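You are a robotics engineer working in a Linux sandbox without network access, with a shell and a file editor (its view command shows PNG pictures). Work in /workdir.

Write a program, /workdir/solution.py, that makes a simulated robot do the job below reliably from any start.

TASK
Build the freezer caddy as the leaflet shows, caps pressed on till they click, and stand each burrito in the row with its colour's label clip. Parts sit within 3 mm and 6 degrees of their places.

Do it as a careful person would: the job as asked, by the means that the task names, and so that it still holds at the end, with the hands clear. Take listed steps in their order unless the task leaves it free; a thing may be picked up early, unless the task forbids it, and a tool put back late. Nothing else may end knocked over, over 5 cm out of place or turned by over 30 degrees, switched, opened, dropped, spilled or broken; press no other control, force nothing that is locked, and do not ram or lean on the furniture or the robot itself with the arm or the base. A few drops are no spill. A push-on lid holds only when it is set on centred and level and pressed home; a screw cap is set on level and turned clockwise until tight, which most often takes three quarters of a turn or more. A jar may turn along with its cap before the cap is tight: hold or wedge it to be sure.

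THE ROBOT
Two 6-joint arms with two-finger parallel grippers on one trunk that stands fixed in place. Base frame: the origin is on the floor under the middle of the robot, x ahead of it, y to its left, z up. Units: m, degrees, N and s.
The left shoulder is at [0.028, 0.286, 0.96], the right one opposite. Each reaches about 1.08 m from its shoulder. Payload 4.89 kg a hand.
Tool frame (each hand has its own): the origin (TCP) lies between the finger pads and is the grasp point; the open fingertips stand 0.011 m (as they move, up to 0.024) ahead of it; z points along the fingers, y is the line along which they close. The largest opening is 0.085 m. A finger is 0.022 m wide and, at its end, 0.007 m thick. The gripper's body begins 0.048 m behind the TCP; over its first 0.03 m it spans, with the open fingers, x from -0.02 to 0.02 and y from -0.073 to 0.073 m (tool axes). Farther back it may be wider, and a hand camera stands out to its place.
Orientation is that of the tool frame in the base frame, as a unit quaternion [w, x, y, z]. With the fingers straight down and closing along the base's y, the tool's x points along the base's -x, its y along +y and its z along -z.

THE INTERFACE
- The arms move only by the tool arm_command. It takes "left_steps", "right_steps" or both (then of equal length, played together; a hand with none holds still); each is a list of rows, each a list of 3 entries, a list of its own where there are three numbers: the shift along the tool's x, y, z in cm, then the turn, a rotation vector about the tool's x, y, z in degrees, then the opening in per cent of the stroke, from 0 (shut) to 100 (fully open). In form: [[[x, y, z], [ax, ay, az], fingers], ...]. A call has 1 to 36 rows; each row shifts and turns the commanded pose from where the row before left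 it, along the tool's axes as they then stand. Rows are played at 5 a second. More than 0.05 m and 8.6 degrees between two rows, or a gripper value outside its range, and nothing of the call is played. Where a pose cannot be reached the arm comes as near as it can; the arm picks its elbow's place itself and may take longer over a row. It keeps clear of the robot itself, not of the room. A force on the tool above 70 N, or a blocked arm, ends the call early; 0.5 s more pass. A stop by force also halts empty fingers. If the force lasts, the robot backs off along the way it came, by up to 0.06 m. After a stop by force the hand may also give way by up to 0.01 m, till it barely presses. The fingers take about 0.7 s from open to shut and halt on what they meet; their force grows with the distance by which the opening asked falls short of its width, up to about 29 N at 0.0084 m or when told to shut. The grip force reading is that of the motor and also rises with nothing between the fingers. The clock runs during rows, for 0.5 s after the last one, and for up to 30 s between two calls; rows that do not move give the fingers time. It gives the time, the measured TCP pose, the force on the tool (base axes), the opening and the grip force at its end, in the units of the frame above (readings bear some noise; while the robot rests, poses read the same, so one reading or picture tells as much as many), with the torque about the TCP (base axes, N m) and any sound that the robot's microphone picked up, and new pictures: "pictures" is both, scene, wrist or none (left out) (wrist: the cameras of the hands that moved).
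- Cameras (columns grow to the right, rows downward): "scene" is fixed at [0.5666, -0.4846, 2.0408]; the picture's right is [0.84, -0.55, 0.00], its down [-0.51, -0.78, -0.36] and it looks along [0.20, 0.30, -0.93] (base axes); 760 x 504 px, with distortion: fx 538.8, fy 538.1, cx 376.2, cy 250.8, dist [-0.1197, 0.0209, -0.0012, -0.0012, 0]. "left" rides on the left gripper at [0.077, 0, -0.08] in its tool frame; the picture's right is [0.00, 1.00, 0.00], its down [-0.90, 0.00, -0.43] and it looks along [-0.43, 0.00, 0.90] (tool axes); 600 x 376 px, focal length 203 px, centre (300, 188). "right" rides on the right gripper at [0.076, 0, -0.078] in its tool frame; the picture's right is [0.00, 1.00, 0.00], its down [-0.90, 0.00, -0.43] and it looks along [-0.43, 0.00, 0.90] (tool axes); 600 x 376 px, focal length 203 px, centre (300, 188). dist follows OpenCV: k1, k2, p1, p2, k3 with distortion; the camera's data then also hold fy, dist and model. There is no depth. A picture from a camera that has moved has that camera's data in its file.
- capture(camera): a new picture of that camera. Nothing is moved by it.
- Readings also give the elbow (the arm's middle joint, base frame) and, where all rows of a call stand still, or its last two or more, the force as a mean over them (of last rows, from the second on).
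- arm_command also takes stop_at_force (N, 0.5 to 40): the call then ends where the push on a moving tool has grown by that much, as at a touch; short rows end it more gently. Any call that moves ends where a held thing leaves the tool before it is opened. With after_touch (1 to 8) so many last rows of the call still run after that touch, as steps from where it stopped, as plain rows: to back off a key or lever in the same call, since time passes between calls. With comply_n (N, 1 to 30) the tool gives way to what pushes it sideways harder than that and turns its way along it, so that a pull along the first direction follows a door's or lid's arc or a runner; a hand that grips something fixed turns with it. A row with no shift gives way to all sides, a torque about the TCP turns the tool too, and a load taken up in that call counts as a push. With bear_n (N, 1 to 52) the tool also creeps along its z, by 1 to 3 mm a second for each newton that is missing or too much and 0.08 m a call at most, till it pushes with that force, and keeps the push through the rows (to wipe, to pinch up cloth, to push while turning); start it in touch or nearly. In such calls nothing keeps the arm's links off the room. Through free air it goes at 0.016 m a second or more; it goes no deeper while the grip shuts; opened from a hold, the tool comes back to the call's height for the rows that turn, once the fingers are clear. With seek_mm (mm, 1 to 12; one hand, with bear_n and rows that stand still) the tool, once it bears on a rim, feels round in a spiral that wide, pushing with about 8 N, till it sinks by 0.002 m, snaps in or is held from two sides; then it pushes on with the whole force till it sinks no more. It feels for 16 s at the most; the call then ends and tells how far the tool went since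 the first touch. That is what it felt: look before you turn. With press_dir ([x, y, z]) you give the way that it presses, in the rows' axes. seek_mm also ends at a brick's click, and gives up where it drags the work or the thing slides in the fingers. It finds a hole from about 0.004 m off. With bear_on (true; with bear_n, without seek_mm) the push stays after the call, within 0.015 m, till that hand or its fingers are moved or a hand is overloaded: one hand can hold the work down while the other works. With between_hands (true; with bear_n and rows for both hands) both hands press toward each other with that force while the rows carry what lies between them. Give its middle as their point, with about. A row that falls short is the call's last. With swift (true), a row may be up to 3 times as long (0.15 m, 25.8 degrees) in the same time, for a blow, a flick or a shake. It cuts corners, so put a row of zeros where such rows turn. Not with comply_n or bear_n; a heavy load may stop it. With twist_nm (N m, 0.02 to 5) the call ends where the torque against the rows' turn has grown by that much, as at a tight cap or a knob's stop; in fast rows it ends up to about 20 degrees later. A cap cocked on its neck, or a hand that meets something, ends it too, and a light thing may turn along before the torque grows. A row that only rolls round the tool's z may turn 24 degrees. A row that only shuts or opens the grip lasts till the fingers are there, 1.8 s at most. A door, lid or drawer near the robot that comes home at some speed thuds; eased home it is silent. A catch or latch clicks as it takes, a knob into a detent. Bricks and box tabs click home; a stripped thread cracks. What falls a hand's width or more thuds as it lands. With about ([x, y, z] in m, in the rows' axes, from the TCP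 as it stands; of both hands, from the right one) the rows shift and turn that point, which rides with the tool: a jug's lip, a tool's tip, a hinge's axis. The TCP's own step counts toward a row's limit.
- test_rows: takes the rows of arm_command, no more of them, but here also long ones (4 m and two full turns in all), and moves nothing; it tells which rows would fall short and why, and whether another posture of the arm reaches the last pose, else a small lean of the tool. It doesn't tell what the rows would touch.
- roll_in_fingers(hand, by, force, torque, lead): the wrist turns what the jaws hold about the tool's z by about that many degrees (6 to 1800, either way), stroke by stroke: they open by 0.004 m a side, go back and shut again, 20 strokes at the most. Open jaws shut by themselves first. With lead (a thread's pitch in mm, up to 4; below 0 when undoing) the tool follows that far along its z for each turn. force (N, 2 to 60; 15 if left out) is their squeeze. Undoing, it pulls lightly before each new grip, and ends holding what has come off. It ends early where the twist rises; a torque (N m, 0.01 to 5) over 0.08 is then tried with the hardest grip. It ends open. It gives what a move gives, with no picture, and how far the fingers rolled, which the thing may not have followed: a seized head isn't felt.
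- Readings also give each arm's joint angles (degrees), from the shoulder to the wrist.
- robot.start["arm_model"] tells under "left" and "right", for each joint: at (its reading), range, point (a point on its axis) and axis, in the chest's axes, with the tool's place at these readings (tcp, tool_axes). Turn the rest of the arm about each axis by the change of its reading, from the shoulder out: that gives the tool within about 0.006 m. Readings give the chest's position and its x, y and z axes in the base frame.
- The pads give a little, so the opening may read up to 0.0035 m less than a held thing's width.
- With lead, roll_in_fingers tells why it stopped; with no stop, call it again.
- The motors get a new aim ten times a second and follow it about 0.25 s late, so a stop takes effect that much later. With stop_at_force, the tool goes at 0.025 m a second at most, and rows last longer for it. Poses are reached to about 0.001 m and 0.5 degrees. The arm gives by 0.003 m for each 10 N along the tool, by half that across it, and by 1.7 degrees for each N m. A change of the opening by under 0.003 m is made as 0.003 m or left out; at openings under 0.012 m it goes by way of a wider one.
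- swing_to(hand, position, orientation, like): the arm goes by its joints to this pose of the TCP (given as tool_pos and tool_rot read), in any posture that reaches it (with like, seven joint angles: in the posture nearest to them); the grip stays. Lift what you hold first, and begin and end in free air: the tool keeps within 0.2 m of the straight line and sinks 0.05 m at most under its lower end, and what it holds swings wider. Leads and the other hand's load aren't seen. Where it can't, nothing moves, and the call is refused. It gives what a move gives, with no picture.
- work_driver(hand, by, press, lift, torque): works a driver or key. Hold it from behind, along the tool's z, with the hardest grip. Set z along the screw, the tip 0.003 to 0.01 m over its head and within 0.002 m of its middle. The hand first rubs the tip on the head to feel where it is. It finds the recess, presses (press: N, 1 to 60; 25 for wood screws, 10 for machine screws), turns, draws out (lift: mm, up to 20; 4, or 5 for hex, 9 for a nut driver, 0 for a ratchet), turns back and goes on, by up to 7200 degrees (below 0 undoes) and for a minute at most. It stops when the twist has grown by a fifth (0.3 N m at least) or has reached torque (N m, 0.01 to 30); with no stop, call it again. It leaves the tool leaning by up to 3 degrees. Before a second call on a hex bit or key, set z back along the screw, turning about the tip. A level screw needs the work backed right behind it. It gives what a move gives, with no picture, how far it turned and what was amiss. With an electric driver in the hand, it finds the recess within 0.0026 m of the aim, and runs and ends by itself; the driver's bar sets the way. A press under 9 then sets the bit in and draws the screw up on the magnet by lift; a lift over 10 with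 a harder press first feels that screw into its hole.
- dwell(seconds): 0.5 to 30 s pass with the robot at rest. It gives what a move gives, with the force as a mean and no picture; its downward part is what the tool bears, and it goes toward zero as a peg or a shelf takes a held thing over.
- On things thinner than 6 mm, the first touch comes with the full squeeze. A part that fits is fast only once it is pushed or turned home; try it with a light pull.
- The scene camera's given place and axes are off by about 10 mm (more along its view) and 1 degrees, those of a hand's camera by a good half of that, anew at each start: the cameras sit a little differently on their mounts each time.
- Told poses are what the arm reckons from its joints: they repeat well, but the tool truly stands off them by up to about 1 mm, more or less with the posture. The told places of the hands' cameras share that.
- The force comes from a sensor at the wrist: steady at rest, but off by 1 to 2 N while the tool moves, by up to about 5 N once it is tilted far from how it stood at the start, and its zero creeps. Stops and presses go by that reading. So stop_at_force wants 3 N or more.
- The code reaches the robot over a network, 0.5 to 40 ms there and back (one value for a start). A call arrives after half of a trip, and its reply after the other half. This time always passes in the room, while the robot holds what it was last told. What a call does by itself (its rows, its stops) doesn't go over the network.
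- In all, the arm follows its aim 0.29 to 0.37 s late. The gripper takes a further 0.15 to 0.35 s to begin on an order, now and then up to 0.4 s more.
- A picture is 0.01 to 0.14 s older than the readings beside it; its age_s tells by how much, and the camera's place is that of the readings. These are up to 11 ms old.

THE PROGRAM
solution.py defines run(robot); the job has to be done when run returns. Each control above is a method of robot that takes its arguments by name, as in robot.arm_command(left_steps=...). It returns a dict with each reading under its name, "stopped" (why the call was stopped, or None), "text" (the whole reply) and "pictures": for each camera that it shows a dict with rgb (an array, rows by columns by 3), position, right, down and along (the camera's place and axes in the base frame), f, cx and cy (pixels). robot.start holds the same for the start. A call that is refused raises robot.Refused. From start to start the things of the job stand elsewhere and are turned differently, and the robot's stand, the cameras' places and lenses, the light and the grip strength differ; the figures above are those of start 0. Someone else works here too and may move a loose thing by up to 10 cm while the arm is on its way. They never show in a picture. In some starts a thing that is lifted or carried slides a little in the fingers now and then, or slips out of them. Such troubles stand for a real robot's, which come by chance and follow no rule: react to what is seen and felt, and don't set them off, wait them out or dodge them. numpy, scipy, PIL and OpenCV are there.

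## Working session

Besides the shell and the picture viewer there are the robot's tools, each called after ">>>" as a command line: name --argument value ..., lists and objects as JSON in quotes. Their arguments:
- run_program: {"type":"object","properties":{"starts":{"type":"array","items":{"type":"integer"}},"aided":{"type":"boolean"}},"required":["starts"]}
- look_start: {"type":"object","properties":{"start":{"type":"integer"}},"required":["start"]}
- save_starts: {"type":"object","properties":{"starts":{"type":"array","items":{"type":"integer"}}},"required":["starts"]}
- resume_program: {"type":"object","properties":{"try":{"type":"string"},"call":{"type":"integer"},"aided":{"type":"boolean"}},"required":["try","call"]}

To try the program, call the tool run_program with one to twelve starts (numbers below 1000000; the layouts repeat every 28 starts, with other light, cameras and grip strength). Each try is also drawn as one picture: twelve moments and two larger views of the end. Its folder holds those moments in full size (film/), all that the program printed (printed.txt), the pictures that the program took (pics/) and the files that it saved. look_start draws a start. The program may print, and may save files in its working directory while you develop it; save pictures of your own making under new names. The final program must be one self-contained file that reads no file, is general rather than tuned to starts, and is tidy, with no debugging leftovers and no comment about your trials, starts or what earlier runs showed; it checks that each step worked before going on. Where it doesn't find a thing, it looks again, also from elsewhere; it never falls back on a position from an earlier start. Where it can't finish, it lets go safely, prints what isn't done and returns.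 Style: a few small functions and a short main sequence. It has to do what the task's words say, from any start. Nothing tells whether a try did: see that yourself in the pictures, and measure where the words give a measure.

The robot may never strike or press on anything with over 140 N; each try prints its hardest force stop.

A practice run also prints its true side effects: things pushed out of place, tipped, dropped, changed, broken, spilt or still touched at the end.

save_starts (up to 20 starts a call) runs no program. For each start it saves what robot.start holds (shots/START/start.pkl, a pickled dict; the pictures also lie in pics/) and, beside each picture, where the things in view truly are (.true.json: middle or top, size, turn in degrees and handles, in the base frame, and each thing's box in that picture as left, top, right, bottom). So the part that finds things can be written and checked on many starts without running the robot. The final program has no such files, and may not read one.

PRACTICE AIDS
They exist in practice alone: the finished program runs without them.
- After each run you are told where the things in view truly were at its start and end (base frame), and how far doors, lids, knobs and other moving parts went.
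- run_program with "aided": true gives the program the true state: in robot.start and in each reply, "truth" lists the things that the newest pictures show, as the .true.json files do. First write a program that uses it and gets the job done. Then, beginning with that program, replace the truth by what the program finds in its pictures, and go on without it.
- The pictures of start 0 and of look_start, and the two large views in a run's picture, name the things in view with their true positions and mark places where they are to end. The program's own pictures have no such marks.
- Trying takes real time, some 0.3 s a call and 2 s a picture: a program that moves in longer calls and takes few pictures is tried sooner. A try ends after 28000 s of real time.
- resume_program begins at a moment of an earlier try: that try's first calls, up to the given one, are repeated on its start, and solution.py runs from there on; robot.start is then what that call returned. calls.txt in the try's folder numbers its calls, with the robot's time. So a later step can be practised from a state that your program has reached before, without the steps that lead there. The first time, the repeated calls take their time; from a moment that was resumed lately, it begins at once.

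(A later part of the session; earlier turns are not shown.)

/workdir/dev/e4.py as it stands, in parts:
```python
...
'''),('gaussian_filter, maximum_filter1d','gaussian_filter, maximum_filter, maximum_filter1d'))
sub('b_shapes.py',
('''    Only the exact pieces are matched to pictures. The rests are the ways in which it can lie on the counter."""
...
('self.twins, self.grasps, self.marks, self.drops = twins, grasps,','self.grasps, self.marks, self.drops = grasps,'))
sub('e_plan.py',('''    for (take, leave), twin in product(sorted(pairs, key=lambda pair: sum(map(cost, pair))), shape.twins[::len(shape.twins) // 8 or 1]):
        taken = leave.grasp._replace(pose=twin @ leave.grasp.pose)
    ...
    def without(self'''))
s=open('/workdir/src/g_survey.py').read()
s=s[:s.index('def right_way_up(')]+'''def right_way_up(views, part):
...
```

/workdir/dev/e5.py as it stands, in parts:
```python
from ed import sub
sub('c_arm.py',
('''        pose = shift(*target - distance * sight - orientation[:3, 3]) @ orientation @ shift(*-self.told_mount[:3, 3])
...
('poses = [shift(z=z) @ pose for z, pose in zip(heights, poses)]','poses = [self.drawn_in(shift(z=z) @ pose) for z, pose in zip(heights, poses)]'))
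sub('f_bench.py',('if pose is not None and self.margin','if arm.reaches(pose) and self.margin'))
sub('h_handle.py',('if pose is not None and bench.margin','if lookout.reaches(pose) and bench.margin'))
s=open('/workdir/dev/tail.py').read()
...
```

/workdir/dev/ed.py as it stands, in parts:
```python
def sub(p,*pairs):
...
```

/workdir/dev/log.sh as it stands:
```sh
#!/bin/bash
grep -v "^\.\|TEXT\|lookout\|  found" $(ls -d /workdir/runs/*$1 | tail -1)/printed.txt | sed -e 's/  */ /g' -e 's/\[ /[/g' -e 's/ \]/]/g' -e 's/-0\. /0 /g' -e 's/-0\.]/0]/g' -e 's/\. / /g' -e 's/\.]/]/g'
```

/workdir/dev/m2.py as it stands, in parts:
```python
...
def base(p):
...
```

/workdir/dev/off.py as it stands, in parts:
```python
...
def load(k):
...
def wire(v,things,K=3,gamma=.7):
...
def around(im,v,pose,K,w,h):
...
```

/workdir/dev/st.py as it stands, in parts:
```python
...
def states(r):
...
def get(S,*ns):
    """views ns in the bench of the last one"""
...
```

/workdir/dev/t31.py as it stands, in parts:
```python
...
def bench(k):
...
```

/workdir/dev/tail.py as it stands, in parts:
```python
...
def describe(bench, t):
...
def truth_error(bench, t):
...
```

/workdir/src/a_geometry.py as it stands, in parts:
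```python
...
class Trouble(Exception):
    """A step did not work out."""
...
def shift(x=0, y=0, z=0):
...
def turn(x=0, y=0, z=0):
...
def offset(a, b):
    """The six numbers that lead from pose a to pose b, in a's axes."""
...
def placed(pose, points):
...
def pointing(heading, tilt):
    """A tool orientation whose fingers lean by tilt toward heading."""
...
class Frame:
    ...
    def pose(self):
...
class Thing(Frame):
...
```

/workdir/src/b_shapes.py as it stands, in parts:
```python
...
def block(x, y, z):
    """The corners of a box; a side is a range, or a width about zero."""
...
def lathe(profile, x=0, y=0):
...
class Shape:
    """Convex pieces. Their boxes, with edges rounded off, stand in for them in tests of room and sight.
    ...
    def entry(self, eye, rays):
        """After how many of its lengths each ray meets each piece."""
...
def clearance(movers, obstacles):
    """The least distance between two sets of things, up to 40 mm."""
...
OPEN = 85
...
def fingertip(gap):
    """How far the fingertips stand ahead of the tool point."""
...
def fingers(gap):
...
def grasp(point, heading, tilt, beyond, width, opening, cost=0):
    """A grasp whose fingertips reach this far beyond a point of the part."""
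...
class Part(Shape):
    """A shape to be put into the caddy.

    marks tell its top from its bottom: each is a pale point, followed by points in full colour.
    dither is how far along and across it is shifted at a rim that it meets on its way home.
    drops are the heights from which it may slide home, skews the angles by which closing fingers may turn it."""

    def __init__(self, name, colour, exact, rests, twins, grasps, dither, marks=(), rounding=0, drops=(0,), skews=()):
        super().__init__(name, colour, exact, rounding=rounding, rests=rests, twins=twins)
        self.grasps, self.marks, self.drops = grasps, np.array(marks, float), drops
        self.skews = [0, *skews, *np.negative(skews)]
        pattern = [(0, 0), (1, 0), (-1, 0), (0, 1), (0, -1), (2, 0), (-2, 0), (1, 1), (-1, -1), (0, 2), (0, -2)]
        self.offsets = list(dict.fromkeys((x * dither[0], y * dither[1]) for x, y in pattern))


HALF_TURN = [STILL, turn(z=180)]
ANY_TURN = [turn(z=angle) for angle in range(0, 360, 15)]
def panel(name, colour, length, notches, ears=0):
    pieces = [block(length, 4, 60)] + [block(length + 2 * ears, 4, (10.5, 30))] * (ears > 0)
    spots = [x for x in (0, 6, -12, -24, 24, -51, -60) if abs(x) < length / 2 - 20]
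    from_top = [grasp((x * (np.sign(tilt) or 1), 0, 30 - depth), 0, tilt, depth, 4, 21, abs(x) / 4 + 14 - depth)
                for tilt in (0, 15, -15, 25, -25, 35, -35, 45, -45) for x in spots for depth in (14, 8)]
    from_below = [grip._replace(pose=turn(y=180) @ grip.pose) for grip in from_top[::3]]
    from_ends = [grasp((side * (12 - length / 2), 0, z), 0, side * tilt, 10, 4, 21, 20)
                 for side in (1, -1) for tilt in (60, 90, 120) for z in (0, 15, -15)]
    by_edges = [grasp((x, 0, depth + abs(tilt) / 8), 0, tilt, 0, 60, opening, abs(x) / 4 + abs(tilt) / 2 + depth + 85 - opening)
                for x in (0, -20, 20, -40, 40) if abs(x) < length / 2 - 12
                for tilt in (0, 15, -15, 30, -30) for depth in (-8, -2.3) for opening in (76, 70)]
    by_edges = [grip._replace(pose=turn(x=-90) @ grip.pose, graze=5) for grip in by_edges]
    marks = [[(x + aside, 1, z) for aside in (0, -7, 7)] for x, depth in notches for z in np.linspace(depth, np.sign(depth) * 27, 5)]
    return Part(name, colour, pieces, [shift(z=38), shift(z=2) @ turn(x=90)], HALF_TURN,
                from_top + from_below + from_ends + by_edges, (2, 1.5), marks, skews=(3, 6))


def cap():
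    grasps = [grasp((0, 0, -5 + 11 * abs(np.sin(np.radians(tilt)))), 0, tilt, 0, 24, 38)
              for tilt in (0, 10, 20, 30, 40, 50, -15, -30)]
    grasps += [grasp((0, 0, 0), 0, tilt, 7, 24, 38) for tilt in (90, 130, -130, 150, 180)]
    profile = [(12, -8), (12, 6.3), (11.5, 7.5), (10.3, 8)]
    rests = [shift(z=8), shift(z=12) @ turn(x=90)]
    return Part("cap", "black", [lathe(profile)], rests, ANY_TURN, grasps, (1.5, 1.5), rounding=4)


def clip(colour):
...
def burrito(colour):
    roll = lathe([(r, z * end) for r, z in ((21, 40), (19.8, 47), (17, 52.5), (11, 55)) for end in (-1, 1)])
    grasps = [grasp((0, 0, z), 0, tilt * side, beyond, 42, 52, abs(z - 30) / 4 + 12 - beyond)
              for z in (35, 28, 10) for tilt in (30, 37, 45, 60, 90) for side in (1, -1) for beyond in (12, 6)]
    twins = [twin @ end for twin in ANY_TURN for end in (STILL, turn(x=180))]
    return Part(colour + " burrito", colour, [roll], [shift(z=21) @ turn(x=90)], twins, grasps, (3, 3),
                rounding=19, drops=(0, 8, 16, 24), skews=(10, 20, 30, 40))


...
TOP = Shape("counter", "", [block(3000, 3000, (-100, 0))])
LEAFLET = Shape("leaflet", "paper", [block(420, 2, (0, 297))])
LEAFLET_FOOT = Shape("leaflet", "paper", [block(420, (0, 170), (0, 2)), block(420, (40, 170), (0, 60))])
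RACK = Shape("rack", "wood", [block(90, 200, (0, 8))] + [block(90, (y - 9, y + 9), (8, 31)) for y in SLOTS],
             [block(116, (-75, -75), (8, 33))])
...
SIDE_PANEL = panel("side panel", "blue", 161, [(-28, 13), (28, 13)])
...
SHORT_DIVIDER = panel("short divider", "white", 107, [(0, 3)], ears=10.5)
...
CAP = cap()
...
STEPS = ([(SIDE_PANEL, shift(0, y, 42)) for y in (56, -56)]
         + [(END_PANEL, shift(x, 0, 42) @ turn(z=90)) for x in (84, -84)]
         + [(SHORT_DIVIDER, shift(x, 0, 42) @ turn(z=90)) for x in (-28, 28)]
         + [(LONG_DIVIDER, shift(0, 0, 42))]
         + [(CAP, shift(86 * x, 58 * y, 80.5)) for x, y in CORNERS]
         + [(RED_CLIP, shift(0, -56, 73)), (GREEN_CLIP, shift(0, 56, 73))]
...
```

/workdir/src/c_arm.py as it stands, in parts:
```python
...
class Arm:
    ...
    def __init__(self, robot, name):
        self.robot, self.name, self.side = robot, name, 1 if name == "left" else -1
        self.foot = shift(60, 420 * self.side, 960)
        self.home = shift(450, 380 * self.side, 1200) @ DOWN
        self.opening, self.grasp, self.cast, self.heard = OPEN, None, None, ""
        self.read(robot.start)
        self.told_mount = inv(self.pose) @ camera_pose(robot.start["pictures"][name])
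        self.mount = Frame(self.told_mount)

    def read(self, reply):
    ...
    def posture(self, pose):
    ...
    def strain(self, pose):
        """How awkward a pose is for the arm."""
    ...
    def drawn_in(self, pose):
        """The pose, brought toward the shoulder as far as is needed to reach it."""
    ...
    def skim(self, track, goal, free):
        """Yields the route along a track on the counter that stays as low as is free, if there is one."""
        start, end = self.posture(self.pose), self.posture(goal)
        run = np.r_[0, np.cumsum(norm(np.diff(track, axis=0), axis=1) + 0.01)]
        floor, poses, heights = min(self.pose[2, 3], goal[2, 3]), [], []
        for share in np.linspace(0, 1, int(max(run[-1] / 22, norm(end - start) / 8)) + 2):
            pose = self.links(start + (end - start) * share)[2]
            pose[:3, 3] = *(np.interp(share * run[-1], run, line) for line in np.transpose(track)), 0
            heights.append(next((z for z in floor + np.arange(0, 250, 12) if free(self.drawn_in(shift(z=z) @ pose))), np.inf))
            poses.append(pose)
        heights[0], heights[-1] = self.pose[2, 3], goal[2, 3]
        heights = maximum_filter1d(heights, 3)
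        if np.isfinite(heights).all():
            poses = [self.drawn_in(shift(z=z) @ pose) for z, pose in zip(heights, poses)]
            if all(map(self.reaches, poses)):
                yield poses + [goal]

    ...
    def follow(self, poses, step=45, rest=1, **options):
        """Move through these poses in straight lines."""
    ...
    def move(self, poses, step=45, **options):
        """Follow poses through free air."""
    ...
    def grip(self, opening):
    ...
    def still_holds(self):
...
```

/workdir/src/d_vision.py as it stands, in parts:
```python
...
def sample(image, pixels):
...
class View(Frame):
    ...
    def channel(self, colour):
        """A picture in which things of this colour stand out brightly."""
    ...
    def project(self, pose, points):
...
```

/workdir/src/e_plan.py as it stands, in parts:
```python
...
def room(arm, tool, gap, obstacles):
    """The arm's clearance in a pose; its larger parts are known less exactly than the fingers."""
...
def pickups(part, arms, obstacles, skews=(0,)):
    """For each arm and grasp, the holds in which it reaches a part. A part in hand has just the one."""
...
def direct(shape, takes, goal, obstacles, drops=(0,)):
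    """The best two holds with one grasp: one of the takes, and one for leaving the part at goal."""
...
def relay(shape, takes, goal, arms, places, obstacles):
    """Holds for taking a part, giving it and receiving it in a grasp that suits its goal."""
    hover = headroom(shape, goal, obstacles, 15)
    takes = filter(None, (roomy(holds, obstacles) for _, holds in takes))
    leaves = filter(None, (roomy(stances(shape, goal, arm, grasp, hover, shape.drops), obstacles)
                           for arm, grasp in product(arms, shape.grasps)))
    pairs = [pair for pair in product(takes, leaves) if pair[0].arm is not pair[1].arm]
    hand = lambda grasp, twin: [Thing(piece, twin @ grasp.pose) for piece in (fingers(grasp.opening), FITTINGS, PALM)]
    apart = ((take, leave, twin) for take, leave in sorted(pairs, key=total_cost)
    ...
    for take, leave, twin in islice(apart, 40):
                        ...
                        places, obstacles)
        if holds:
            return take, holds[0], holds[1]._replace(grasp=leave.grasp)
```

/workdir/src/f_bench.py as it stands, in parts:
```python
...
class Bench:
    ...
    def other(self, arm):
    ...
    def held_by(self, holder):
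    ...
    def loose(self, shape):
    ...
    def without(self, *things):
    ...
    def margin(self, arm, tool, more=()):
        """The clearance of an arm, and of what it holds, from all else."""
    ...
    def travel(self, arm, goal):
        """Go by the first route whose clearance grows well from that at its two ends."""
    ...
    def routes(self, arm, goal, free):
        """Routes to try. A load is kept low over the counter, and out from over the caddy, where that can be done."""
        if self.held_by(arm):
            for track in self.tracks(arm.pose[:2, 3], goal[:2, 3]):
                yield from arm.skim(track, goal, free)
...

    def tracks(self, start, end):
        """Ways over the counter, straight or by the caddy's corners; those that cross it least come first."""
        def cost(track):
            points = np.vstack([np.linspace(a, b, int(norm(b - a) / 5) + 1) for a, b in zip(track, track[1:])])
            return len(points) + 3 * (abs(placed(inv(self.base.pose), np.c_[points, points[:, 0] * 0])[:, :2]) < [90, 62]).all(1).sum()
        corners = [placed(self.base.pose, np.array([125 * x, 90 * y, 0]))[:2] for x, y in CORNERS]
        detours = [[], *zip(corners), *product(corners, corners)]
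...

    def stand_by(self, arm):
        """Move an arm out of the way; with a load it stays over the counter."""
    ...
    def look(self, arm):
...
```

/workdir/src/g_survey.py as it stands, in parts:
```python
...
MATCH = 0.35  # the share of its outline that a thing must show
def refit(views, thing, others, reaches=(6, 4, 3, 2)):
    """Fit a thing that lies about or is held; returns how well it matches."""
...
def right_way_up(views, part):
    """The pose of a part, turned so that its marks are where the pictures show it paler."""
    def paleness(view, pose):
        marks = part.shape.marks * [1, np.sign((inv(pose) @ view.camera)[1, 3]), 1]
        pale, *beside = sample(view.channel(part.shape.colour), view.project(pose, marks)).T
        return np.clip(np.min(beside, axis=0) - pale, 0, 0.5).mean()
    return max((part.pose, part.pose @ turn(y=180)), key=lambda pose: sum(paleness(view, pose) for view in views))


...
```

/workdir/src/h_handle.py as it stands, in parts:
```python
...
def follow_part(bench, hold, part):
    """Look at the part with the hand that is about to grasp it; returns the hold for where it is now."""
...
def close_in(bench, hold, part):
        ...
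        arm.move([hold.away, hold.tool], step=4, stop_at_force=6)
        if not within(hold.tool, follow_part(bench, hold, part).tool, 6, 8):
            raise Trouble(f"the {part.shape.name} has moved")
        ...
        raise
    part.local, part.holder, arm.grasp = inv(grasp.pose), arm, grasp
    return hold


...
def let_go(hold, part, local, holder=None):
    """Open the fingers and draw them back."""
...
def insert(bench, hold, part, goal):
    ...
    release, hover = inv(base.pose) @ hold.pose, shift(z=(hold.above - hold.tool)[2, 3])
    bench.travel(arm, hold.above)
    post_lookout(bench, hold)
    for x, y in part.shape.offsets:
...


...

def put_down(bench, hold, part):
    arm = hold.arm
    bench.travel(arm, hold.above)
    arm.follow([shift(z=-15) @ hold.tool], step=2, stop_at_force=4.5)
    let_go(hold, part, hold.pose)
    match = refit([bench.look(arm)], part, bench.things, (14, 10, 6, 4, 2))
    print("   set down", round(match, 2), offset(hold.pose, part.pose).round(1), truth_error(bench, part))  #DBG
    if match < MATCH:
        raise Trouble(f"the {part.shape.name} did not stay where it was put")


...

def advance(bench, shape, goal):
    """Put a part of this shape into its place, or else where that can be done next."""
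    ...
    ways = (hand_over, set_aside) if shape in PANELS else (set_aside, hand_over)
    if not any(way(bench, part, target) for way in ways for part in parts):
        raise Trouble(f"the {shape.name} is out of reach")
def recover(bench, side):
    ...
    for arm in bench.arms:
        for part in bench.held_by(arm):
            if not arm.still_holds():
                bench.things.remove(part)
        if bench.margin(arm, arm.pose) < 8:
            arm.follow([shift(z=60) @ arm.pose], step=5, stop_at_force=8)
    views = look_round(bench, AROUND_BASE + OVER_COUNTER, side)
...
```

```bash
cd /workdir && python - <<'E'
import glob,re,numpy as np
for f in sorted(glob.glob('runs/01[4-8]*/printed.txt')):
    L=[l for l in open(f).read().split('\n') if 'TEXT' not in l and 'lookout' not in l and 'reconsid' not in l]; part=''; out=[]
    for i,l in enumerate(L):
        if re.match(r'[a-z ]+ @\d+ t',l): part=l.split('@')[0]; h=re.findall(r'\[([LR]) c\d+ t(\d+)',l)[0]
        if 'STOPPED' in l and 'left the' in l: out.append('SLIP-'+part[:1])
        if 'inspect' in l and 'gripped' in L[i-1] and ('div' in part or 'panel' in part):
            a=re.findall(r'\[([^\]]*)\]',l)
            try: v=np.array(a[1].split(),float)
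            except Exception: continue
            out.append('%s%s%s:%.0f'%(part[:2],h[0],h[1],np.hypot(v[0],v[2])))
    print(f[5:16],*out)
E
```

```text
014_start0/ siL25:3 siL0:1 enR0:1 enL0:1 shR0:3 shR0:5 loR15:2
014_start11 siL35:1 siL15:2 enR0:2 enR15:1 shR15:2 shR15:1 loR45:2
014_start14 siL15:1 siL0:0 enL15:1 enL0:1 shL15:4 shR15:1 loL25:3
014_start22 siL15:2 siL0:1 enR15:6
014_start23 siL15:2 siL0:1 enL15:2 enL0:2 shR15:3
014_start5/ siL25:3 SLIP-s siL0:1 enR0:0 enL0:1 shR0:3 shR0:4 loR15:1
015_start1/
015_start15 siL25:2 siL0:1 enR0:1 enL0:0 shR0:4 shR0:1 loR15:4
015_start17 siL0:1 siL0:0 enR0:2 enL0:1 shL15:1 shR15:0 loR25:3
015_start2/
015_start22 siL15:0 siL0:0 enR15:6
015_start23 siL15:2 siL0:1 enR15:3 enL0:3 shR15:3
015_start3/
015_start4/ siL0:1 siL0:0
015_start6/
015_start7/
015_start8/ siL0:2 siL0:1 enR0:0 enL0:1 shL15:1 shR15:2 loR25:2
015_start9/Traceback (most recent call last):
  File "<stdin>", line 5, in <module>
IndexError: list index out of range
```

```bash
cd /workdir && python - <<'E'
import glob,re,numpy as np
for f in sorted(glob.glob('runs/01[6-8]*/printed.txt')):
    L=[l for l in open(f).read().split('\n') if 'TEXT' not in l and 'lookout' not in l and 'reconsid' not in l]; part=''; out=[]
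    for i,l in enumerate(L):
        if re.match(r'[a-z ]+ @\d+ t',l): part=l.split('@')[0]; h=(re.findall(r'\[([LR]) c\d+ t(\d+)',l)+[('?','')])[0]
        if 'STOPPED' in l and 'left the' in l: out.append('SLIP-'+part[:2]+h[0]+h[1])
        if 'inspect' in l and 'gripped' in L[i-1] and ('div' in part or 'panel' in part):
            a=re.findall(r'\[([^\]]*)\]',l)
            try: v=np.array(a[1].split(),float)
            except Exception: continue
            out.append('%s%s%s:%.0f'%(part[:2],h[0],h[1],np.hypot(v[0],v[2])))
    print(f[5:16],*out)
E
cd dev; cat > t57.py <<'E'
from ev import *
S=states('018_start0'); ns=[n for n in S[1] if 205<n<219]; print(ns)
b,*V=get(S,*ns)
T=[t for t in b.things if t.shape is SHORT_DIVIDER and not t.holder][0]
ims=[around(wire(v,[],K=3,gamma=.8),v,T.pose,3,700,600) for v in V[-2:]]
cv2.imwrite('../v/a.png',np.hstack(ims))
E
OMP_NUM_THREADS=1 python t57.py; sed -n '213,220p' ../runs/018_start0/calls.txt
```

```text
016_start15 siL25:3 siL0:0 SLIP-enR0 enR0:1 enL0:0 shR0:16 shR0:1 loR15:3 SLIP-caR10
016_start17 siL0:1 siL0:1 SLIP-enR0 enR0:1 enL0:1 shL15:5 shR15:1 loR25:1
016_start2/ siL15:0 siL0:1 enR15:1 enL0:1 shR15:1 shR15:1 loL35:1
016_start22 siL15:2 siL0:1 enR15:1 enL0:2 shR15:0 shR15:1 loL35:1
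016_start23 siL15:0 siL0:1 enR15:1 enL0:0 shR15:1 shR15:1 loL35:0
016_start4/ siL0:0 siL0:1 enR0:1 enL0:2 shL15:23 shR15:1 loR25:3
017_start0/
017_start11
017_start18
017_start19
017_start5/
017_start7/
018_start0/ siL25:2 siL0:1 enR0:1 enL0:2 shR0:3 SLIP-shR0 shR0:6 loR15:5 SLIP-grR54
018_start11 siL35:1 siR3:2 enR15:1 enR15:1 shR15:0
018_start18 siL25:0 siL0:1 enR15:1 enL0:1 shR15:2
018_start19
018_start5/ siL25:1 SLIP-enR0 enL44:1 shR0:1 shR0:2
018_start7/ siL15:0 siL0:1 enR15:1 enL0:1 shR15:1 shR15:1
[209, 210, 213, 215]
213 639.6 s capture
214 644.9 s arm_command
215 644.9 s capture
216 646.0 s arm_command
217 647.2 s arm_command
218 648.6 s arm_command
219 650.3 s arm_command
220 651.9 s arm_command
```

View /workdir/v/a.png

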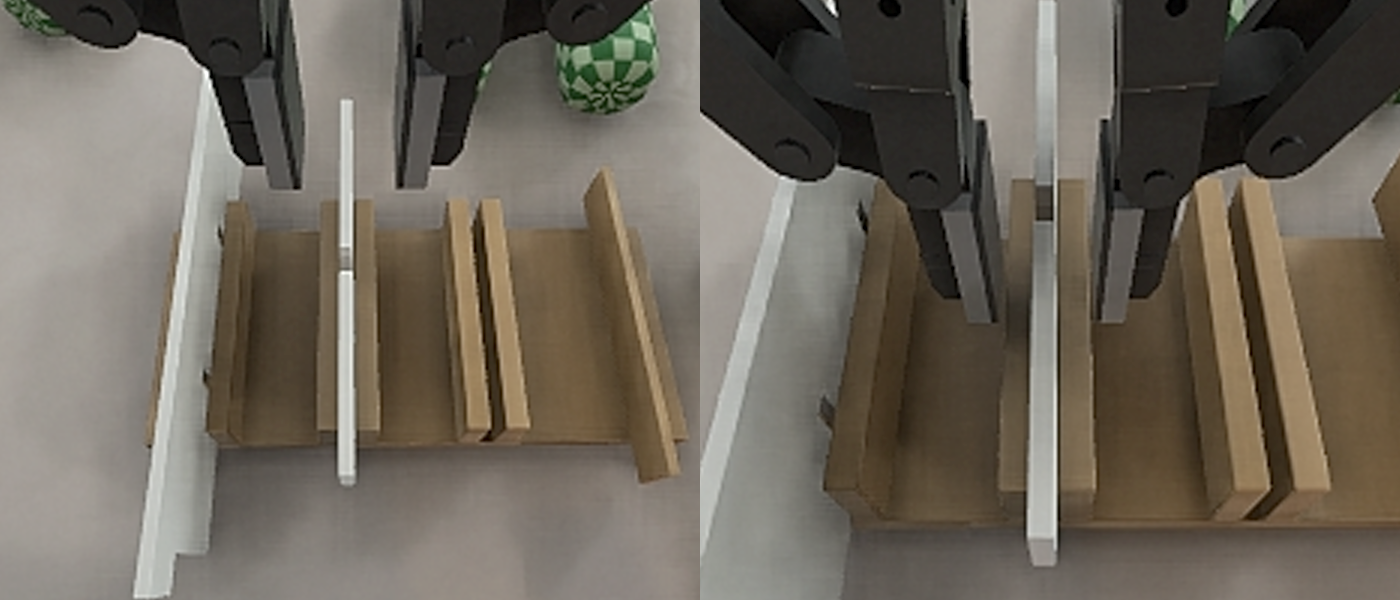

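```bash
cd /workdir && dev/log.sh 018_start5 | grep -A7 "^long divider @4" | cut -c1-220; cd dev; cat > t57.py <<'E'
from ev import *
S=states('018_start5'); ns=[n for n in S[1] if 440<n<504]; print(ns)
b,*V=get(S,*[n for n in ns if n<468])
print([(v.n,v.arm.name) for v in V])
R=[t for t in b.things if t.shape is RACK and (inv(b.site)@t.pose)[0,3]>0][0]
ims=[around(wire(v,[R],K=2,gamma=.8),v,R.pose,2,600,500) for v in V[-3:]]
cv2.imwrite('../v/a.png',np.hstack(ims))
E
OMP_NUM_THREADS=1 python t57.py; sed -n '456,470p' ../runs/018_start5/calls.txt | tr '\n' ';'
```

```text
long divider @456 t1437 (221 37 38 up+z yaw 1) TRUE[-0.2 0 0] tilt 0 [R c8 t15 r0 e28 s-80 o21 g(-3 26)] [R c8 t15 r0 e39 s94 o21 g(-3 26)]
 before grasp 0.85 [4.6 -0.4 0 0 0 -0.1]
 before grasp 1.0 [-1.8 0.1 0 0 0 0]
 gripped 4.0 [-0.6 -0.7 0.2 0.1 0.2 -0.4] [-1.1 -0.5 0.5]
INJECT ('carry', 0.79) row 20 of 28 at [30 8 165] @468
TROUBLE something slipped out of the right hand @468
 caddy 0.6 [-6.1 -42.7 0.2 0 0 -41.8] [-3.4 3.7 -0.2 0 0 0.6]
 lost rack @504 t1581 (223 -35 0 up+z yaw 7) 
[441, 443, 448, 449, 455, 456, 459, 461, 474, 476, 478, 481, 483, 485, 487, 491, 493, 495, 498, 500, 502]
[(441, 'right'), (443, 'right'), (448, 'right'), (449, 'left'), (455, 'right'), (456, 'left'), (459, 'right'), (461, 'right')]
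456 1437.4 s capture;457 1444.2 s arm_command;458 1449.7 s arm_command;459 1449.8 s capture;460 1453.3 s arm_command;461 1453.3 s capture;462 1454.4 s arm_command;463 1455.5 s arm_command;464 1456.5 s arm_command;465 1457.9 s arm_command;466 1459.6 s arm_command;467 1465.8 s arm_command;468 1468.0 s arm_command;469 1469.6 s arm_command;470 1477.5 s arm_command;
```

View /workdir/v/a.png

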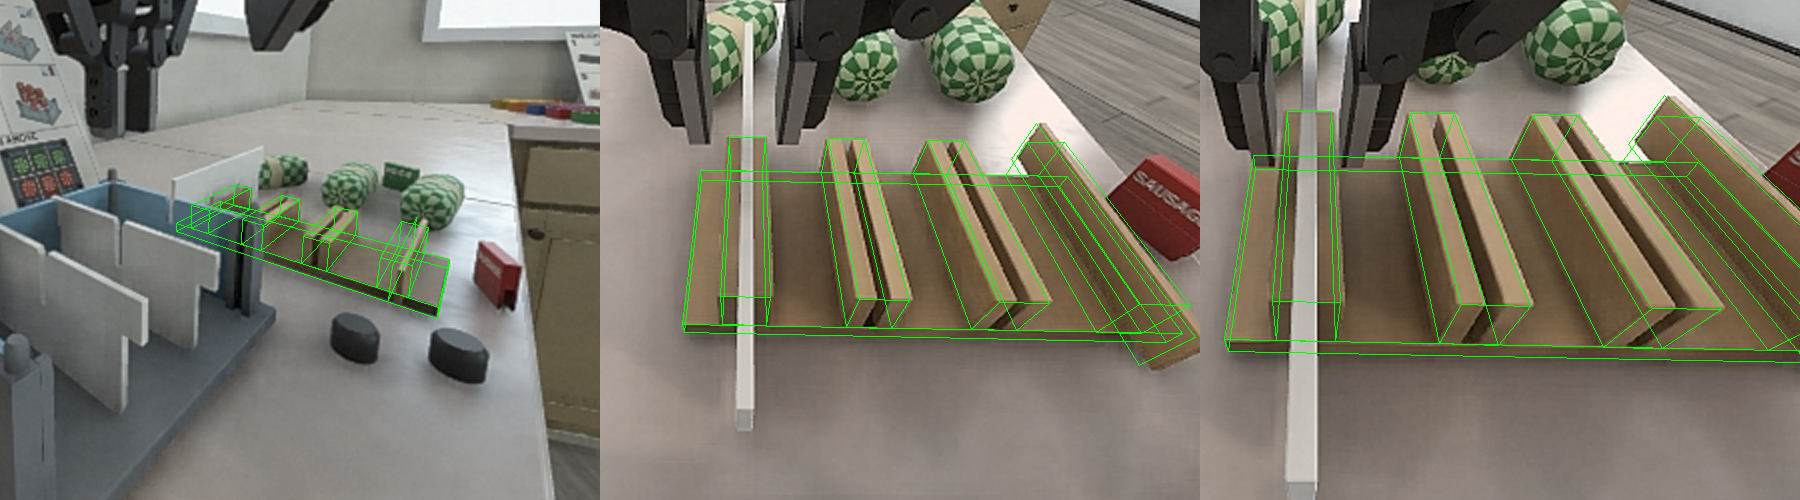

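```bash
cd /workdir/dev && cat > t57.py <<'E'
from ev import *
S=states('018_start18'); ns=[n for n in S[1] if 440<n<525]
b,*V=get(S,*[n for n in ns if n<=521])
C=[t for t in b.loose(CAP) if abs(t.pose[2,2])<.5][0]
V=[v for v in V if norm((v.camera-C.pose)[:3,3])<270]
print([(v.n,(inv(C.pose)@v.camera)[:3,3].round()) for v in V])
ims=[around(wire(v,[],K=7,gamma=.6),v,C.pose,7,260,240) for v in V[:12]]
ims+=[ims[0]*0]*(-len(ims)%6)
cv2.imwrite('../v/a.png',np.vstack([np.hstack(ims[i:i+6]) for i in range(0,len(ims),6)]))
E
OMP_NUM_THREADS=1 python t57.py
```

```text
[(444, array([-11., 148., 132.])), (472, array([ 56., 190.,  49.])), (474, array([-70., 153., 116.])), (477, array([133., 153., -21.])), (482, array([ 64., 196.,  62.])), (484, array([120., 155., -91.])), (487, array([ -7., 154., 150.])), (499, array([-151.,  147.,   97.]))]
```

View /workdir/v/a.png

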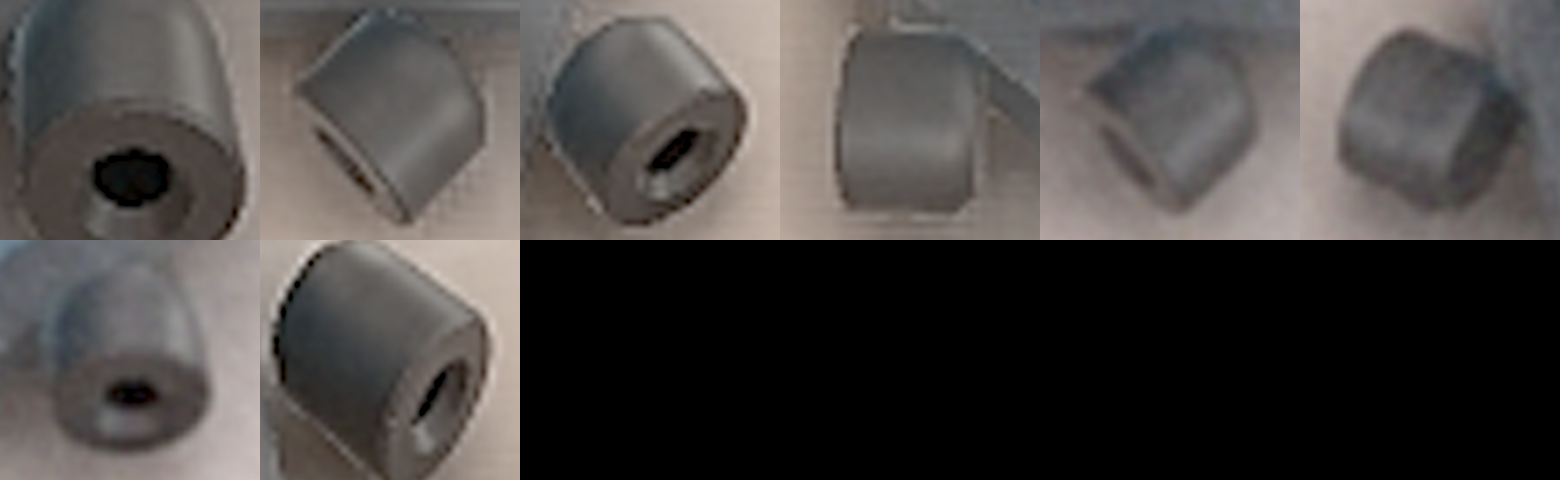

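```bash
cd /workdir && cp -r src v/src_018 && cat dev/ed.py && cd dev && python - <<'E'
from ed import sub
sub('b_shapes.py',
 ('''    marks tell its top from its bottom: each is a pale point, followed by points in full colour.
    dither is''','''    marks tell its top from its bottom: each is a pale point, followed by points in full colour. They lie on face.
    sag is how far it may come to hang lower by sliding in the fingers.
    dither is'''),
 ('''dither, marks=(), rounding=0, drops=(0,), skews=()):''','''dither,
                 marks=(), face=(0, 1, 0), sag=0, rounding=0, drops=(0,), skews=()):'''),
 ('self.grasps, self.marks, self.drops = grasps, np.array(marks, float), drops','self.grasps, self.marks, self.face, self.sag, self.drops = grasps, np.array(marks, float), face, sag, drops'),
 ('(2, 1.5), marks, skews=(3, 6))','(2, 1.5), marks, sag=25, skews=(3, 6))'),
 ('''    return Part("cap", "black", [lathe(profile)], rests, ANY_TURN, grasps, (1.5, 1.5), rounding=4)''',
  '''    hole = [[point, (0, 0, -6)] for point in lathe([(8, -8)])]
    return Part("cap", "black", [lathe(profile)], rests, ANY_TURN, grasps, (1.5, 1.5), hole, (0, 0, -1), rounding=4)'''),
 ('rounding=19, drops','sag=8, rounding=19, drops'),
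 ('''LEAFLET = Shape("leaflet", "paper", [block(420, 2, (0, 297))])''','''LEAFLET = Shape("leaflet", "paper", [block(420, (-1, 150), (0, 297))])'''),
)
sub('g_survey.py',
 ('''    """The pose of a part, turned so that its marks are where the pictures show it paler."""
    def paleness(view, pose):
        marks = part.shape.marks * [1, np.sign((inv(pose) @ view.camera)[1, 3]), 1]
        pale, *beside = sample(view.channel(part.shape.colour), view.project(pose, marks)).T
        return np.clip(np.min(beside, axis=0) - pale, 0, 0.5).mean()
    return max((part.pose, part.pose @ turn(y=180)), key=lambda pose: sum(paleness(view, pose) for view in views))
''','''    """The pose of a part, turned so that its marks are where the pictures show them."""
    shape = part.shape

    def evidence(view, pose):
        eye = (inv(pose) @ view.camera)[:3, 3]
        pale, *beside = sample(view.channel(shape.colour), view.project(pose, shape.marks)).T
        contrast = np.clip(np.min(beside, axis=0) - pale, -0.1, 0.5).mean() - 0.04
        return contrast * max(eye @ shape.face / norm(eye) - 0.3, 0) * (200 / norm(eye)) ** 2

    def support(pose):
        return sum(evidence(view, pose @ twin) for view, twin in product(views, HALF_TURN))
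    return max(part.pose, part.pose @ turn(y=180), key=support)
'''))
E
cat > t58.py <<'E'
from rec import *
def scores(views,part):
    shape=part.shape
    def evidence(view, pose):
        eye = (inv(pose) @ view.camera)[:3, 3]
        pale, *beside = sample(view.channel(shape.colour), view.project(pose, shape.marks)).T
        contrast = np.clip(np.min(beside, axis=0) - pale, -0.1, 0.5).mean() - 0.04
        return contrast * max(eye @ shape.face / norm(eye) - 0.3, 0) * (200 / norm(eye)) ** 2
    return [round(float(sum(evidence(view, pose @ twin) for view, twin in product(views, HALF_TURN))),2) for pose in (part.pose,part.pose@turn(y=180))]
for r in sys.argv[1:]:
    S=states(r); ns=list(S[1]); txt=open(S[0]+'/printed.txt').read().split('\n')
    ends=sorted({int(l.split('@')[1].split()[0]) for l in txt if 'found again' in l}|{[int(l.split('@')[1].split()[0]) for l in txt if '  found ' in l][0]})
    tr=[0]+[int(l.split('@')[-1]) for l in txt if l.startswith('TROUBLE')]
    done=set()
    for e in ends[::-1]:
        a=max(t for t in tr if t<e)
        if a in done: continue
        done.add(a)
        nx=[n for n in ns if n>e]
        if not nx: continue
        b,*V=get(S,*[n for n in ns if a<n<=e],nx[0]); V=V[:-1]
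        names={l.split('again ')[1].split(' [')[0] for l in txt if 'found again' in l and '@%d '%e in l}
        print(r,a,e,len(V),*['%s%s%s'%(t.shape.name[:2]+t.shape.name.split()[-1][:2],'*'*int(t.pose[2,2]<.99),scores(V,t)) for t in b.held_by(None) if isinstance(t.shape,Part) and len(t.shape.marks) and (a==0 or t.shape.name in names)])
E
for r in 018_start18 018_start0 018_start5 018_start7 018_start11 018_start19; do OMP_NUM_THREADS=1 python t58.py $r > ../v/o_$r.txt 2>&1 & done; wait; cat ../v/o_018*.txt | sed 's/, / /g'
```

```text
def sub(p,*pairs):
    p='/workdir/'+(p if '/' in p else 'src/'+p); s=open(p).read()
    for a,b in pairs:
        assert s.count(a)==1,(p,s.count(a),a); s=s.replace(a,b)
    open(p,'w').write(s)
018_start0 758 811 19
018_start0 559 606 19
018_start0 478 528 20
018_start0 219 273 20 shdi[0.35 -0.07]
018_start0 136 188 20 shdi[0.43 0.0] shdi[0.05 -0.09]
018_start0 0 40 16 sipa[0.11 -0.03] sipa[0.16 -0.06] enpa[-0.0 -0.01] enpa[-0.0 -0.02] lodi[-0.01 -0.04] shdi[0.22 0.04] shdi[-0.03 -0.07] recl[0.06 -0.07] grcl[0.0 -0.0] caca[0.0 -0.31] caca[0.0 -0.12] caca[0.0 0.06] caca[0.0 -0.28]
018_start11 377 408 14
018_start11 337 370 14 caca[0.0 -0.06] caca[0.0 -0.24] caca[0.0 -0.15] grcl[-0.02 0.01] caca[0.0 -0.18]
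018_start11 269 322 20 shdi[-0.02 -0.07]
018_start11 161 214 20 enpa[0.36 -0.08] enpa[0.16 -0.03]
018_start11 75 126 20 sipa[0.39 -0.05]
018_start11 0 39 16 sipa[0.14 -0.05] sipa[0.22 -0.07] enpa[0.0 -0.05] enpa[-0.01 -0.01] lodi[0.0 -0.05] shdi[-0.01 -0.07] shdi[-0.01 -0.02] recl[0.01 -0.02] grcl[0.09 -0.08] caca[0.0 -0.26] caca[0.0 -0.25] caca[0.0 -0.22] caca[0.0 -0.05]
018_start18 431 487 20 caca*[-0.04 0.33]
018_start18 251 305 20 shdi[0.14 -0.1]
018_start18 138 207 26 shdi[0.94 -0.1] shdi*[2.49 -0.53] recl[0.28 -0.16]
018_start18 0 40 16 sipa[0.12 -0.03] sipa[0.17 -0.05] enpa[0.01 -0.02] enpa[-0.0 -0.01] lodi[-0.01 -0.03] shdi[0.27 0.04] shdi[0.01 0.18] recl[-0.0 -0.0] grcl*[0.15 -0.14] caca[0.0 -0.28] caca[0.0 -0.21] caca[0.0 -0.31] caca[0.0 -0.32]
018_start19 52 103 20 sipa[0.26 -0.07] sipa*[0.8 -0.15]
018_start19 0 40 16 sipa[0.11 -0.06] sipa[0.17 -0.07] enpa[0.0 -0.02] enpa[0.0 -0.01] lodi[0.0 -0.07] shdi[0.28 -0.02] shdi[-0.03 -0.01] recl[0.01 0.01] grcl[0.2 -0.1] caca[0.0 -0.26] caca[0.0 -0.27] caca[0.0 -0.21] caca[0.0 -0.22]
018_start5 891 943 20 recl*[-0.02 -0.0]
018_start5 838 891 20
018_start5 745 798 20 caca[0.0 -0.13]
018_start5 468 538 26 lodi*[2.18 -0.37]
018_start5 330 381 20 enpa*[1.41 -0.23]
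018_start5 243 296 20 enpa[0.27 -0.08] enpa*[1.59 -0.25]
018_start5 52 106 20 sipa[0.09 -0.06] sipa*[1.19 -0.14]
018_start5 0 41 16 sipa[0.12 -0.05] sipa[0.17 -0.05] enpa[-0.01 -0.02] enpa[-0.01 -0.01] lodi[-0.01 -0.04] shdi[0.24 -0.02] shdi[-0.06 -0.04] recl[0.01 -0.02] grcl[0.01 -0.04] caca[0.0 -0.29] caca[0.0 -0.16] caca[0.0 -0.05] caca[0.0 -0.15]
018_start7 882 932 18
018_start7 715 766 20
018_start7 555 610 20 caca[0.0 -0.28]
018_start7 424 484 25 caca[0.0 -0.44] caca[0.0 -0.09] caca[0.0 0.02] lodi*[-0.02 -0.03] caca[0.0 -0.38]
018_start7 365 416 20 caca[0.0 -0.41] caca[0.0 -0.07] caca[0.0 -0.04] caca[0.0 -0.25]
018_start7 316 350 14
018_start7 267 316 19
018_start7 234 267 14
018_start7 56 108 20 sipa[0.11 -0.04]
018_start7 0 40 16 sipa[0.16 -0.04] sipa[0.1 -0.04] enpa[-0.01 -0.01] enpa[-0.01 -0.02] lodi[0.0 -0.04] shdi[-0.0 -0.04] shdi[-0.02 -0.07] recl[0.02 -0.05] grcl[0.01 -0.01] caca[0.0 -0.15] caca[0.0 -0.07] caca[0.0 -0.25] caca[0.0 -0.08]
```

```bash
cd /workdir/dev && python - <<'E'
from ed import sub
sub('g_survey.py',
 ('''        return sum(evidence(view, pose @ twin) for view, twin in product(views, HALF_TURN))
''','''        return pose[2, 2] / 10 + sum(evidence(view, pose @ twin) for view, twin in product(views, HALF_TURN))

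'''),
 ('''so that its marks are where the pictures show them."""''','''so that its marks are where the pictures show them, and in doubt upright."""'''))
sub('c_arm.py',
 ('self.opening, self.grasp, self.cast, self.heard = OPEN, None, None, ""','self.opening, self.grasp, self.sag, self.cast, self.heard = OPEN, None, 0, None, ""'),
 ('''that stays as low as is free, if there is one."""''','''that stays as low as is free for a sagging load, if there is one."""'''),
 ('floor, poses, heights = min(self.pose[2, 3], goal[2, 3]), [], []','floor, poses, heights = min(self.pose[2, 3], goal[2, 3] - self.sag), [], []'),
 ('heights.append(next((z for z in floor','heights.append(self.sag + next((z for z in floor'))
sub('f_bench.py',
 ('''            for track in self.tracks(arm.pose[:2, 3], goal[:2, 3]):''','''            for track in self.tracks(arm.pose[:2, 3], goal[:2, 3], self.held_by(arm)[0].shape):'''),
 ('''    def tracks(self, start, end):
        """Ways over the counter, straight or by the caddy's corners; those that cross it least come first."""
        def cost(track):
            points = np.vstack([np.linspace(a, b, int(norm(b - a) / 5) + 1) for a, b in zip(track, track[1:])])
            return len(points) + 3 * (abs(placed(inv(self.base.pose), np.c_[points, points[:, 0] * 0])[:, :2]) < [90, 62]).all(1).sum()
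''','''    def tracks(self, start, end, load):
        """Ways over the counter, straight or by the caddy's corners; first those on which a fall would do least harm."""
        def cost(track):
            points = np.vstack([np.linspace(a, b, int(norm(b - a) / 5) + 1) for a, b in zip(track, track[1:])])
            x, y, _ = placed(inv(self.base.pose), np.c_[points, points[:, 0] * 0]).T
            over, behind = (abs(x) < 90) & (abs(y) < 62), (abs(x) < 120) & (y > 62)
            return len(points) + 3 * over.sum() * (load.radius < 40) + behind.sum()
'''),
 ('''A load is kept low over the counter, and out from over the caddy, where that can be done."""''','''A load is kept low over the counter where that can be done."""'''))
sub('e_plan.py',
 ('''            return take, holds[0], holds[1]._replace(grasp=leave.grasp)
''','''            return take, holds[0], holds[1]._replace(grasp=leave.grasp)


def slides(part, site, obstacles):
    """Shifts along the counter that bring a part out into the open, the handiest first. A round one keeps from rolling."""
    tight = min(clearance([part], obstacles), 2) - 1
    ways = [placed(turn(z=heading), site[:3, 0] * length) for heading in range(0, 360, 30) for length in range(40, 250, 40)]
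    if part.shape.rounding and abs(part.pose[2, 2]) < 0.5:
        ways = [part.pose[:3, 2] * [length, length, 0] for length in range(-240, 250, 40) if length]
    for way in sorted(ways, key=lambda way: norm(way) / 2 + way[0]):
        trail = [Thing(part.shape, shift(*way * share) @ part.pose) for share in np.linspace(0, 1, 20)]
        on_counter = placed(inv(site) @ trail[-1].pose, part.shape.corners)[:, 1].min() > -180
        if on_counter and clearance(trail[-1:], obstacles) > 30 and clearance(trail, obstacles) > tight:
            yield way


def fingertip_press(part, way, arms, obstacles):
    """An arm, and its pose with the shut fingers just over a part, from which it can drag the part this way."""
    up = part.pose[2, :3]
    top = shift(*part.pose[:3, 3]) @ shift(z=110 - part.shape.entry(100 * up, -up[None]).min())
    choices = [(arm, top @ pointing(heading, tilt) @ shift(z=-fingertip(0)))
               for arm, heading, tilt in product(arms, range(0, 360, 30), (0, 15, -15, 30, -30, 45, -45))]
    for arm, tool in sorted(choices, key=lambda choice: choice[0].strain(choice[1])):
        trail = [shift(*way * share) @ shift(z=lift) @ tool for share in np.linspace(0, 1, 7) for lift in (-6, 40)]
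        if all(map(arm.reaches, trail)) and all(room(arm, pose, 0, obstacles) > 2 for pose in trail):
            return arm, tool
'''))
sub('h_handle.py',
 ('''follow_part(bench, hold, part).tool, 6, 8):''','''follow_part(bench, hold, part).tool, 6 + part.shape.rounding / 4, 10):'''),
 ('part.local, part.holder, arm.grasp = inv(grasp.pose), arm, grasp','part.local, part.holder, arm.grasp, arm.sag = inv(grasp.pose), arm, grasp, part.shape.sag'),
 ('''    bench.travel(arm, hold.above)
    post_lookout''','''    bench.travel(arm, arm.drawn_in(shift(z=arm.sag) @ hold.above))
    post_lookout'''),
 ('''def put_down(bench, hold, part):
    arm = hold.arm
    bench.travel(arm, hold.above)
    arm.follow([shift(z=-15) @ hold.tool], step=2, stop_at_force=4.5)
    let_go(hold, part, hold.pose)
    match = refit([bench.look(arm)], part, bench.things, (14, 10, 6, 4, 2))
    print("   set down", round(match, 2), offset(hold.pose, part.pose).round(1), truth_error(bench, part))  #DBG
    if match < MATCH:
        raise Trouble(f"the {part.shape.name} did not stay where it was put")
''','''def check_spot(bench, arm, part):
    """See that a part is where it was left."""
    before = part.pose  #DBG
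    match = refit([bench.look(arm)], part, bench.things, (14, 10, 6, 4, 2))
    print("   left at", round(match, 2), offset(before, part.pose).round(1), truth_error(bench, part))  #DBG
    if match < MATCH:
        raise Trouble(f"the {part.shape.name} did not stay where it was put")


def put_down(bench, hold, part):
    arm = hold.arm
    bench.travel(arm, arm.drawn_in(shift(z=arm.sag) @ hold.above))
    arm.follow([hold.above, shift(z=-15) @ hold.tool], step=2, stop_at_force=4.5)
    let_go(hold, part, hold.pose)
    check_spot(bench, arm, part)
'''),
 ('''def advance(bench, shape, goal):''','''def drag(bench, part):
    """Slide a part out into the open with the fingertips pressed on it. Tells whether there is a way."""
    obstacles = bench.without(part)
    for way in islice(slides(part, bench.site, obstacles[1:]), 0 if part.holder else 8):
        press = fingertip_press(part, way, bench.arms, obstacles)
        if press:
            arm, tool = press
            print("DRAG", part.shape.name, describe(bench, part), way @ bench.site[:3, :3], arm.name, arm.posture(tool).round())  #DBG
            bench.stand_by(bench.other(arm))
            arm.grip(0)
            bench.travel(arm, shift(z=40) @ tool)
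            arm.follow([shift(z=-14) @ tool], step=2, stop_at_force=3.5)
            print("   touched", offset(tool, arm.pose).round(1), arm.force)  #DBG
            arm.follow([shift(*way) @ arm.pose], step=7, bear_n=4, press_dir=list(-tool[2, :3]))
            print("   dragged", offset(shift(*way) @ tool, arm.pose).round(1), arm.force)  #DBG
            arm.move([shift(z=40) @ shift(*way) @ tool], step=10)
            part.local = shift(*way) @ part.pose
            check_spot(bench, arm, part)
            return True
    return False


def advance(bench, shape, goal):'''),
 ('''    if not any(way(bench, part, target) for way in ways for part in parts):''',
  '''    if not (any(way(bench, part, target) for way in ways for part in parts) or any(drag(bench, part) for part in parts)):'''),
 ('''        for part in bench.held_by(arm):
            if not arm.still_holds():
                bench.things.remove(part)
        if bench.margin(arm, arm.pose) < 8:''','''        for part in bench.held_by(arm):
            arm.sag = part.shape.sag * 2
            if not arm.still_holds():
                bench.things.remove(part)
        if bench.held_by(arm) or bench.margin(arm, arm.pose) < 8:'''))
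E
grep -n "sag" ../src/*.py | wc -l; cat t54.py; cat > t59.py <<'E'
from rec import *
def planned(b,part):
    t0=time.time(); obstacles=b.without(part)
    for way in islice(slides(part,b.site,obstacles[1:]),8):
        p=fingertip_press(part,way,b.arms,obstacles); print('  way',(way@b.site[:3,:3]).round(),p and (p[0].name,p[0].posture(p[1]).round()),round(time.time()-t0,1))
        if p: return way
for r,n,sh in (('018_start19',105,SIDE_PANEL),('018_start5',131,SIDE_PANEL),('018_start18',490,CAP)):
    S=states(r); m=min(k for k in S[1] if k>n); b=S[1][m][1]; R.truth=b.truth
    for a in b.arms: a.sag=0
    part=[p for p in b.loose(sh) if abs(p.pose[2,2])<.5][0]; print(r,off.describe(b,part))
    way=planned(b,part)
    if way is not None:
        part.local=shift(*way)@part.pose; goal=b.base.pose@[g for s,g in STEPS if s is sh][-1]; obs=b.without(part); t0=time.time()
        places=[placed(b.site,np.array(p)) for p in product((-200,0,200),(-50,),(120,170,220))]
        print('  direct',bool(direct(sh,pickups(part,b.arms,obs),goal,obs)),'relay',bool(relay(sh,pickups(part,b.arms,obs,sh.skews),goal,b.arms,places,obs)),round(time.time()-t0))
E
OMP_NUM_THREADS=1 python t59.py
```

```text
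13
import off
from t22 import *
class R: n=0;t=0;truth=[]
off._R=R; off.describe=lambda b,t:'(%.0f %.0f %s)'%(*(inv(b.site)@t.pose)[:2,3],'lying' if t.pose[2,2]<.5 else '')
off.describe_hold=lambda h:'[%s c%.0f %s o%d]'%(h.arm.name[0].upper(),h.cost,desc(h),h.grasp.opening); off.truth_error=lambda *a:''
out=[]
def pr(*a):
    s=' '.join(map(str,a))
    if s.startswith(('MOVE','TROUBLE','PASS','ROUTE')) or sum(int(x.split()[0]) for x in s.split(' c')[1:] if x.split()[0].isdigit())>75: out.append(s)
off.print=pr
def move(a,poses,*k,**kw):
    if B.held_by(a) and len(poses)>2:
        P=np.array([(inv(B.site)@p)[:3,3] for p in poses]); ends=[(inv(B.site)@a.pose)[:3,3],P[-1]]
        if P[:,2].max()>max(e[2] for e in ends)+45 or P[:,1].min()<min(-110,*(e[1]-10 for e in ends)): pr('ROUTE',B.held_by(a)[0].shape.name,np.round(ends).tolist(),'zmax',P[:,2].max().round(),'ymin',P[:,1].min().round())
    a.pose=poses[-1]
def grip(a,o): a.opening=o; a.gap=o
Arm.move=Arm.follow=move; Arm.grip=grip; Arm.settle=lambda a,p:move(a,[p])
def close_in(b,h,p):
    a=h.arm; a.grip(min(a.opening,h.grasp.opening)); b.travel(a,h.away); a.pose=h.tool; a.gap=h.grasp.width; p.local,p.holder,a.grasp=inv(h.grasp.pose),a,h.grasp; return h
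def put_down(b,l,p): b.travel(l.arm,l.above); l.arm.pose=l.tool; let_go(l,p,l.pose)
def insert(b,h,p,g): b.travel(h.arm,h.above); post_lookout(b,h); h.arm.pose=h.tool; let_go(h,p,g,b.base)
def recover(b,s): raise Trouble('stop')
off.close_in,off.put_down,off.insert,off.recover=close_in,put_down,insert,recover
SH={s.name:s for s in [BASE,RACK,TOP,*SEARCH_ORDER]}
def setup(k):
    global B
    B=b=Bench(FakeRobot(k)); out.clear()
    if k in LOGS:
        W=pickle.load(open('world%d.pkl'%k,'rb')); b.things=[Thing(SH.get(n) or (LEAFLET,LEAFLET_FOOT)[i-2],P) for i,(n,P) in enumerate(W)]; b.base=b.things[1]
    else:
        b.base,T=scene(k); b.things=T[::-1]
    b.site=b.base.pose
    for a in b.arms: a.pose=a.home
    return b
if __name__=='__main__':
  for k in map(int,sys.argv[1:]):
    b=setup(k); t0=time.time()
    for s,g in STEPS:
        try: off.install(b,s,g)
        except Trouble: p=(b.loads()+b.loose(s))[0]; p.local,p.holder=g,b.base
    print(k,round(time.time()-t0),'\n    '.join(o for o in out if 'stop @' not in o),flush=True)
018_start19 @0 t0 (-178 78 8 up-y yaw -4) TRUE[ 0.4 -0.2 -0. ] tilt 90
  way [-173.  100.    0.] ('left', array([-1., 50., 45., -0.,  0.,  1.])) 0.1
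  direct False relay True 2
018_start5 @0 t0 (-33 150 2 up+y yaw 1) TRUE[-0.4 -0.7  0. ] tilt 90
018_start18 @0 t0 (-64 -92 12 up+y yaw -48) 
  way [-60. -53.   0.] ('right', array([ 23.,  38.,  69., -15.,   2.,   7.])) 0.1
  direct True relay False 1
```

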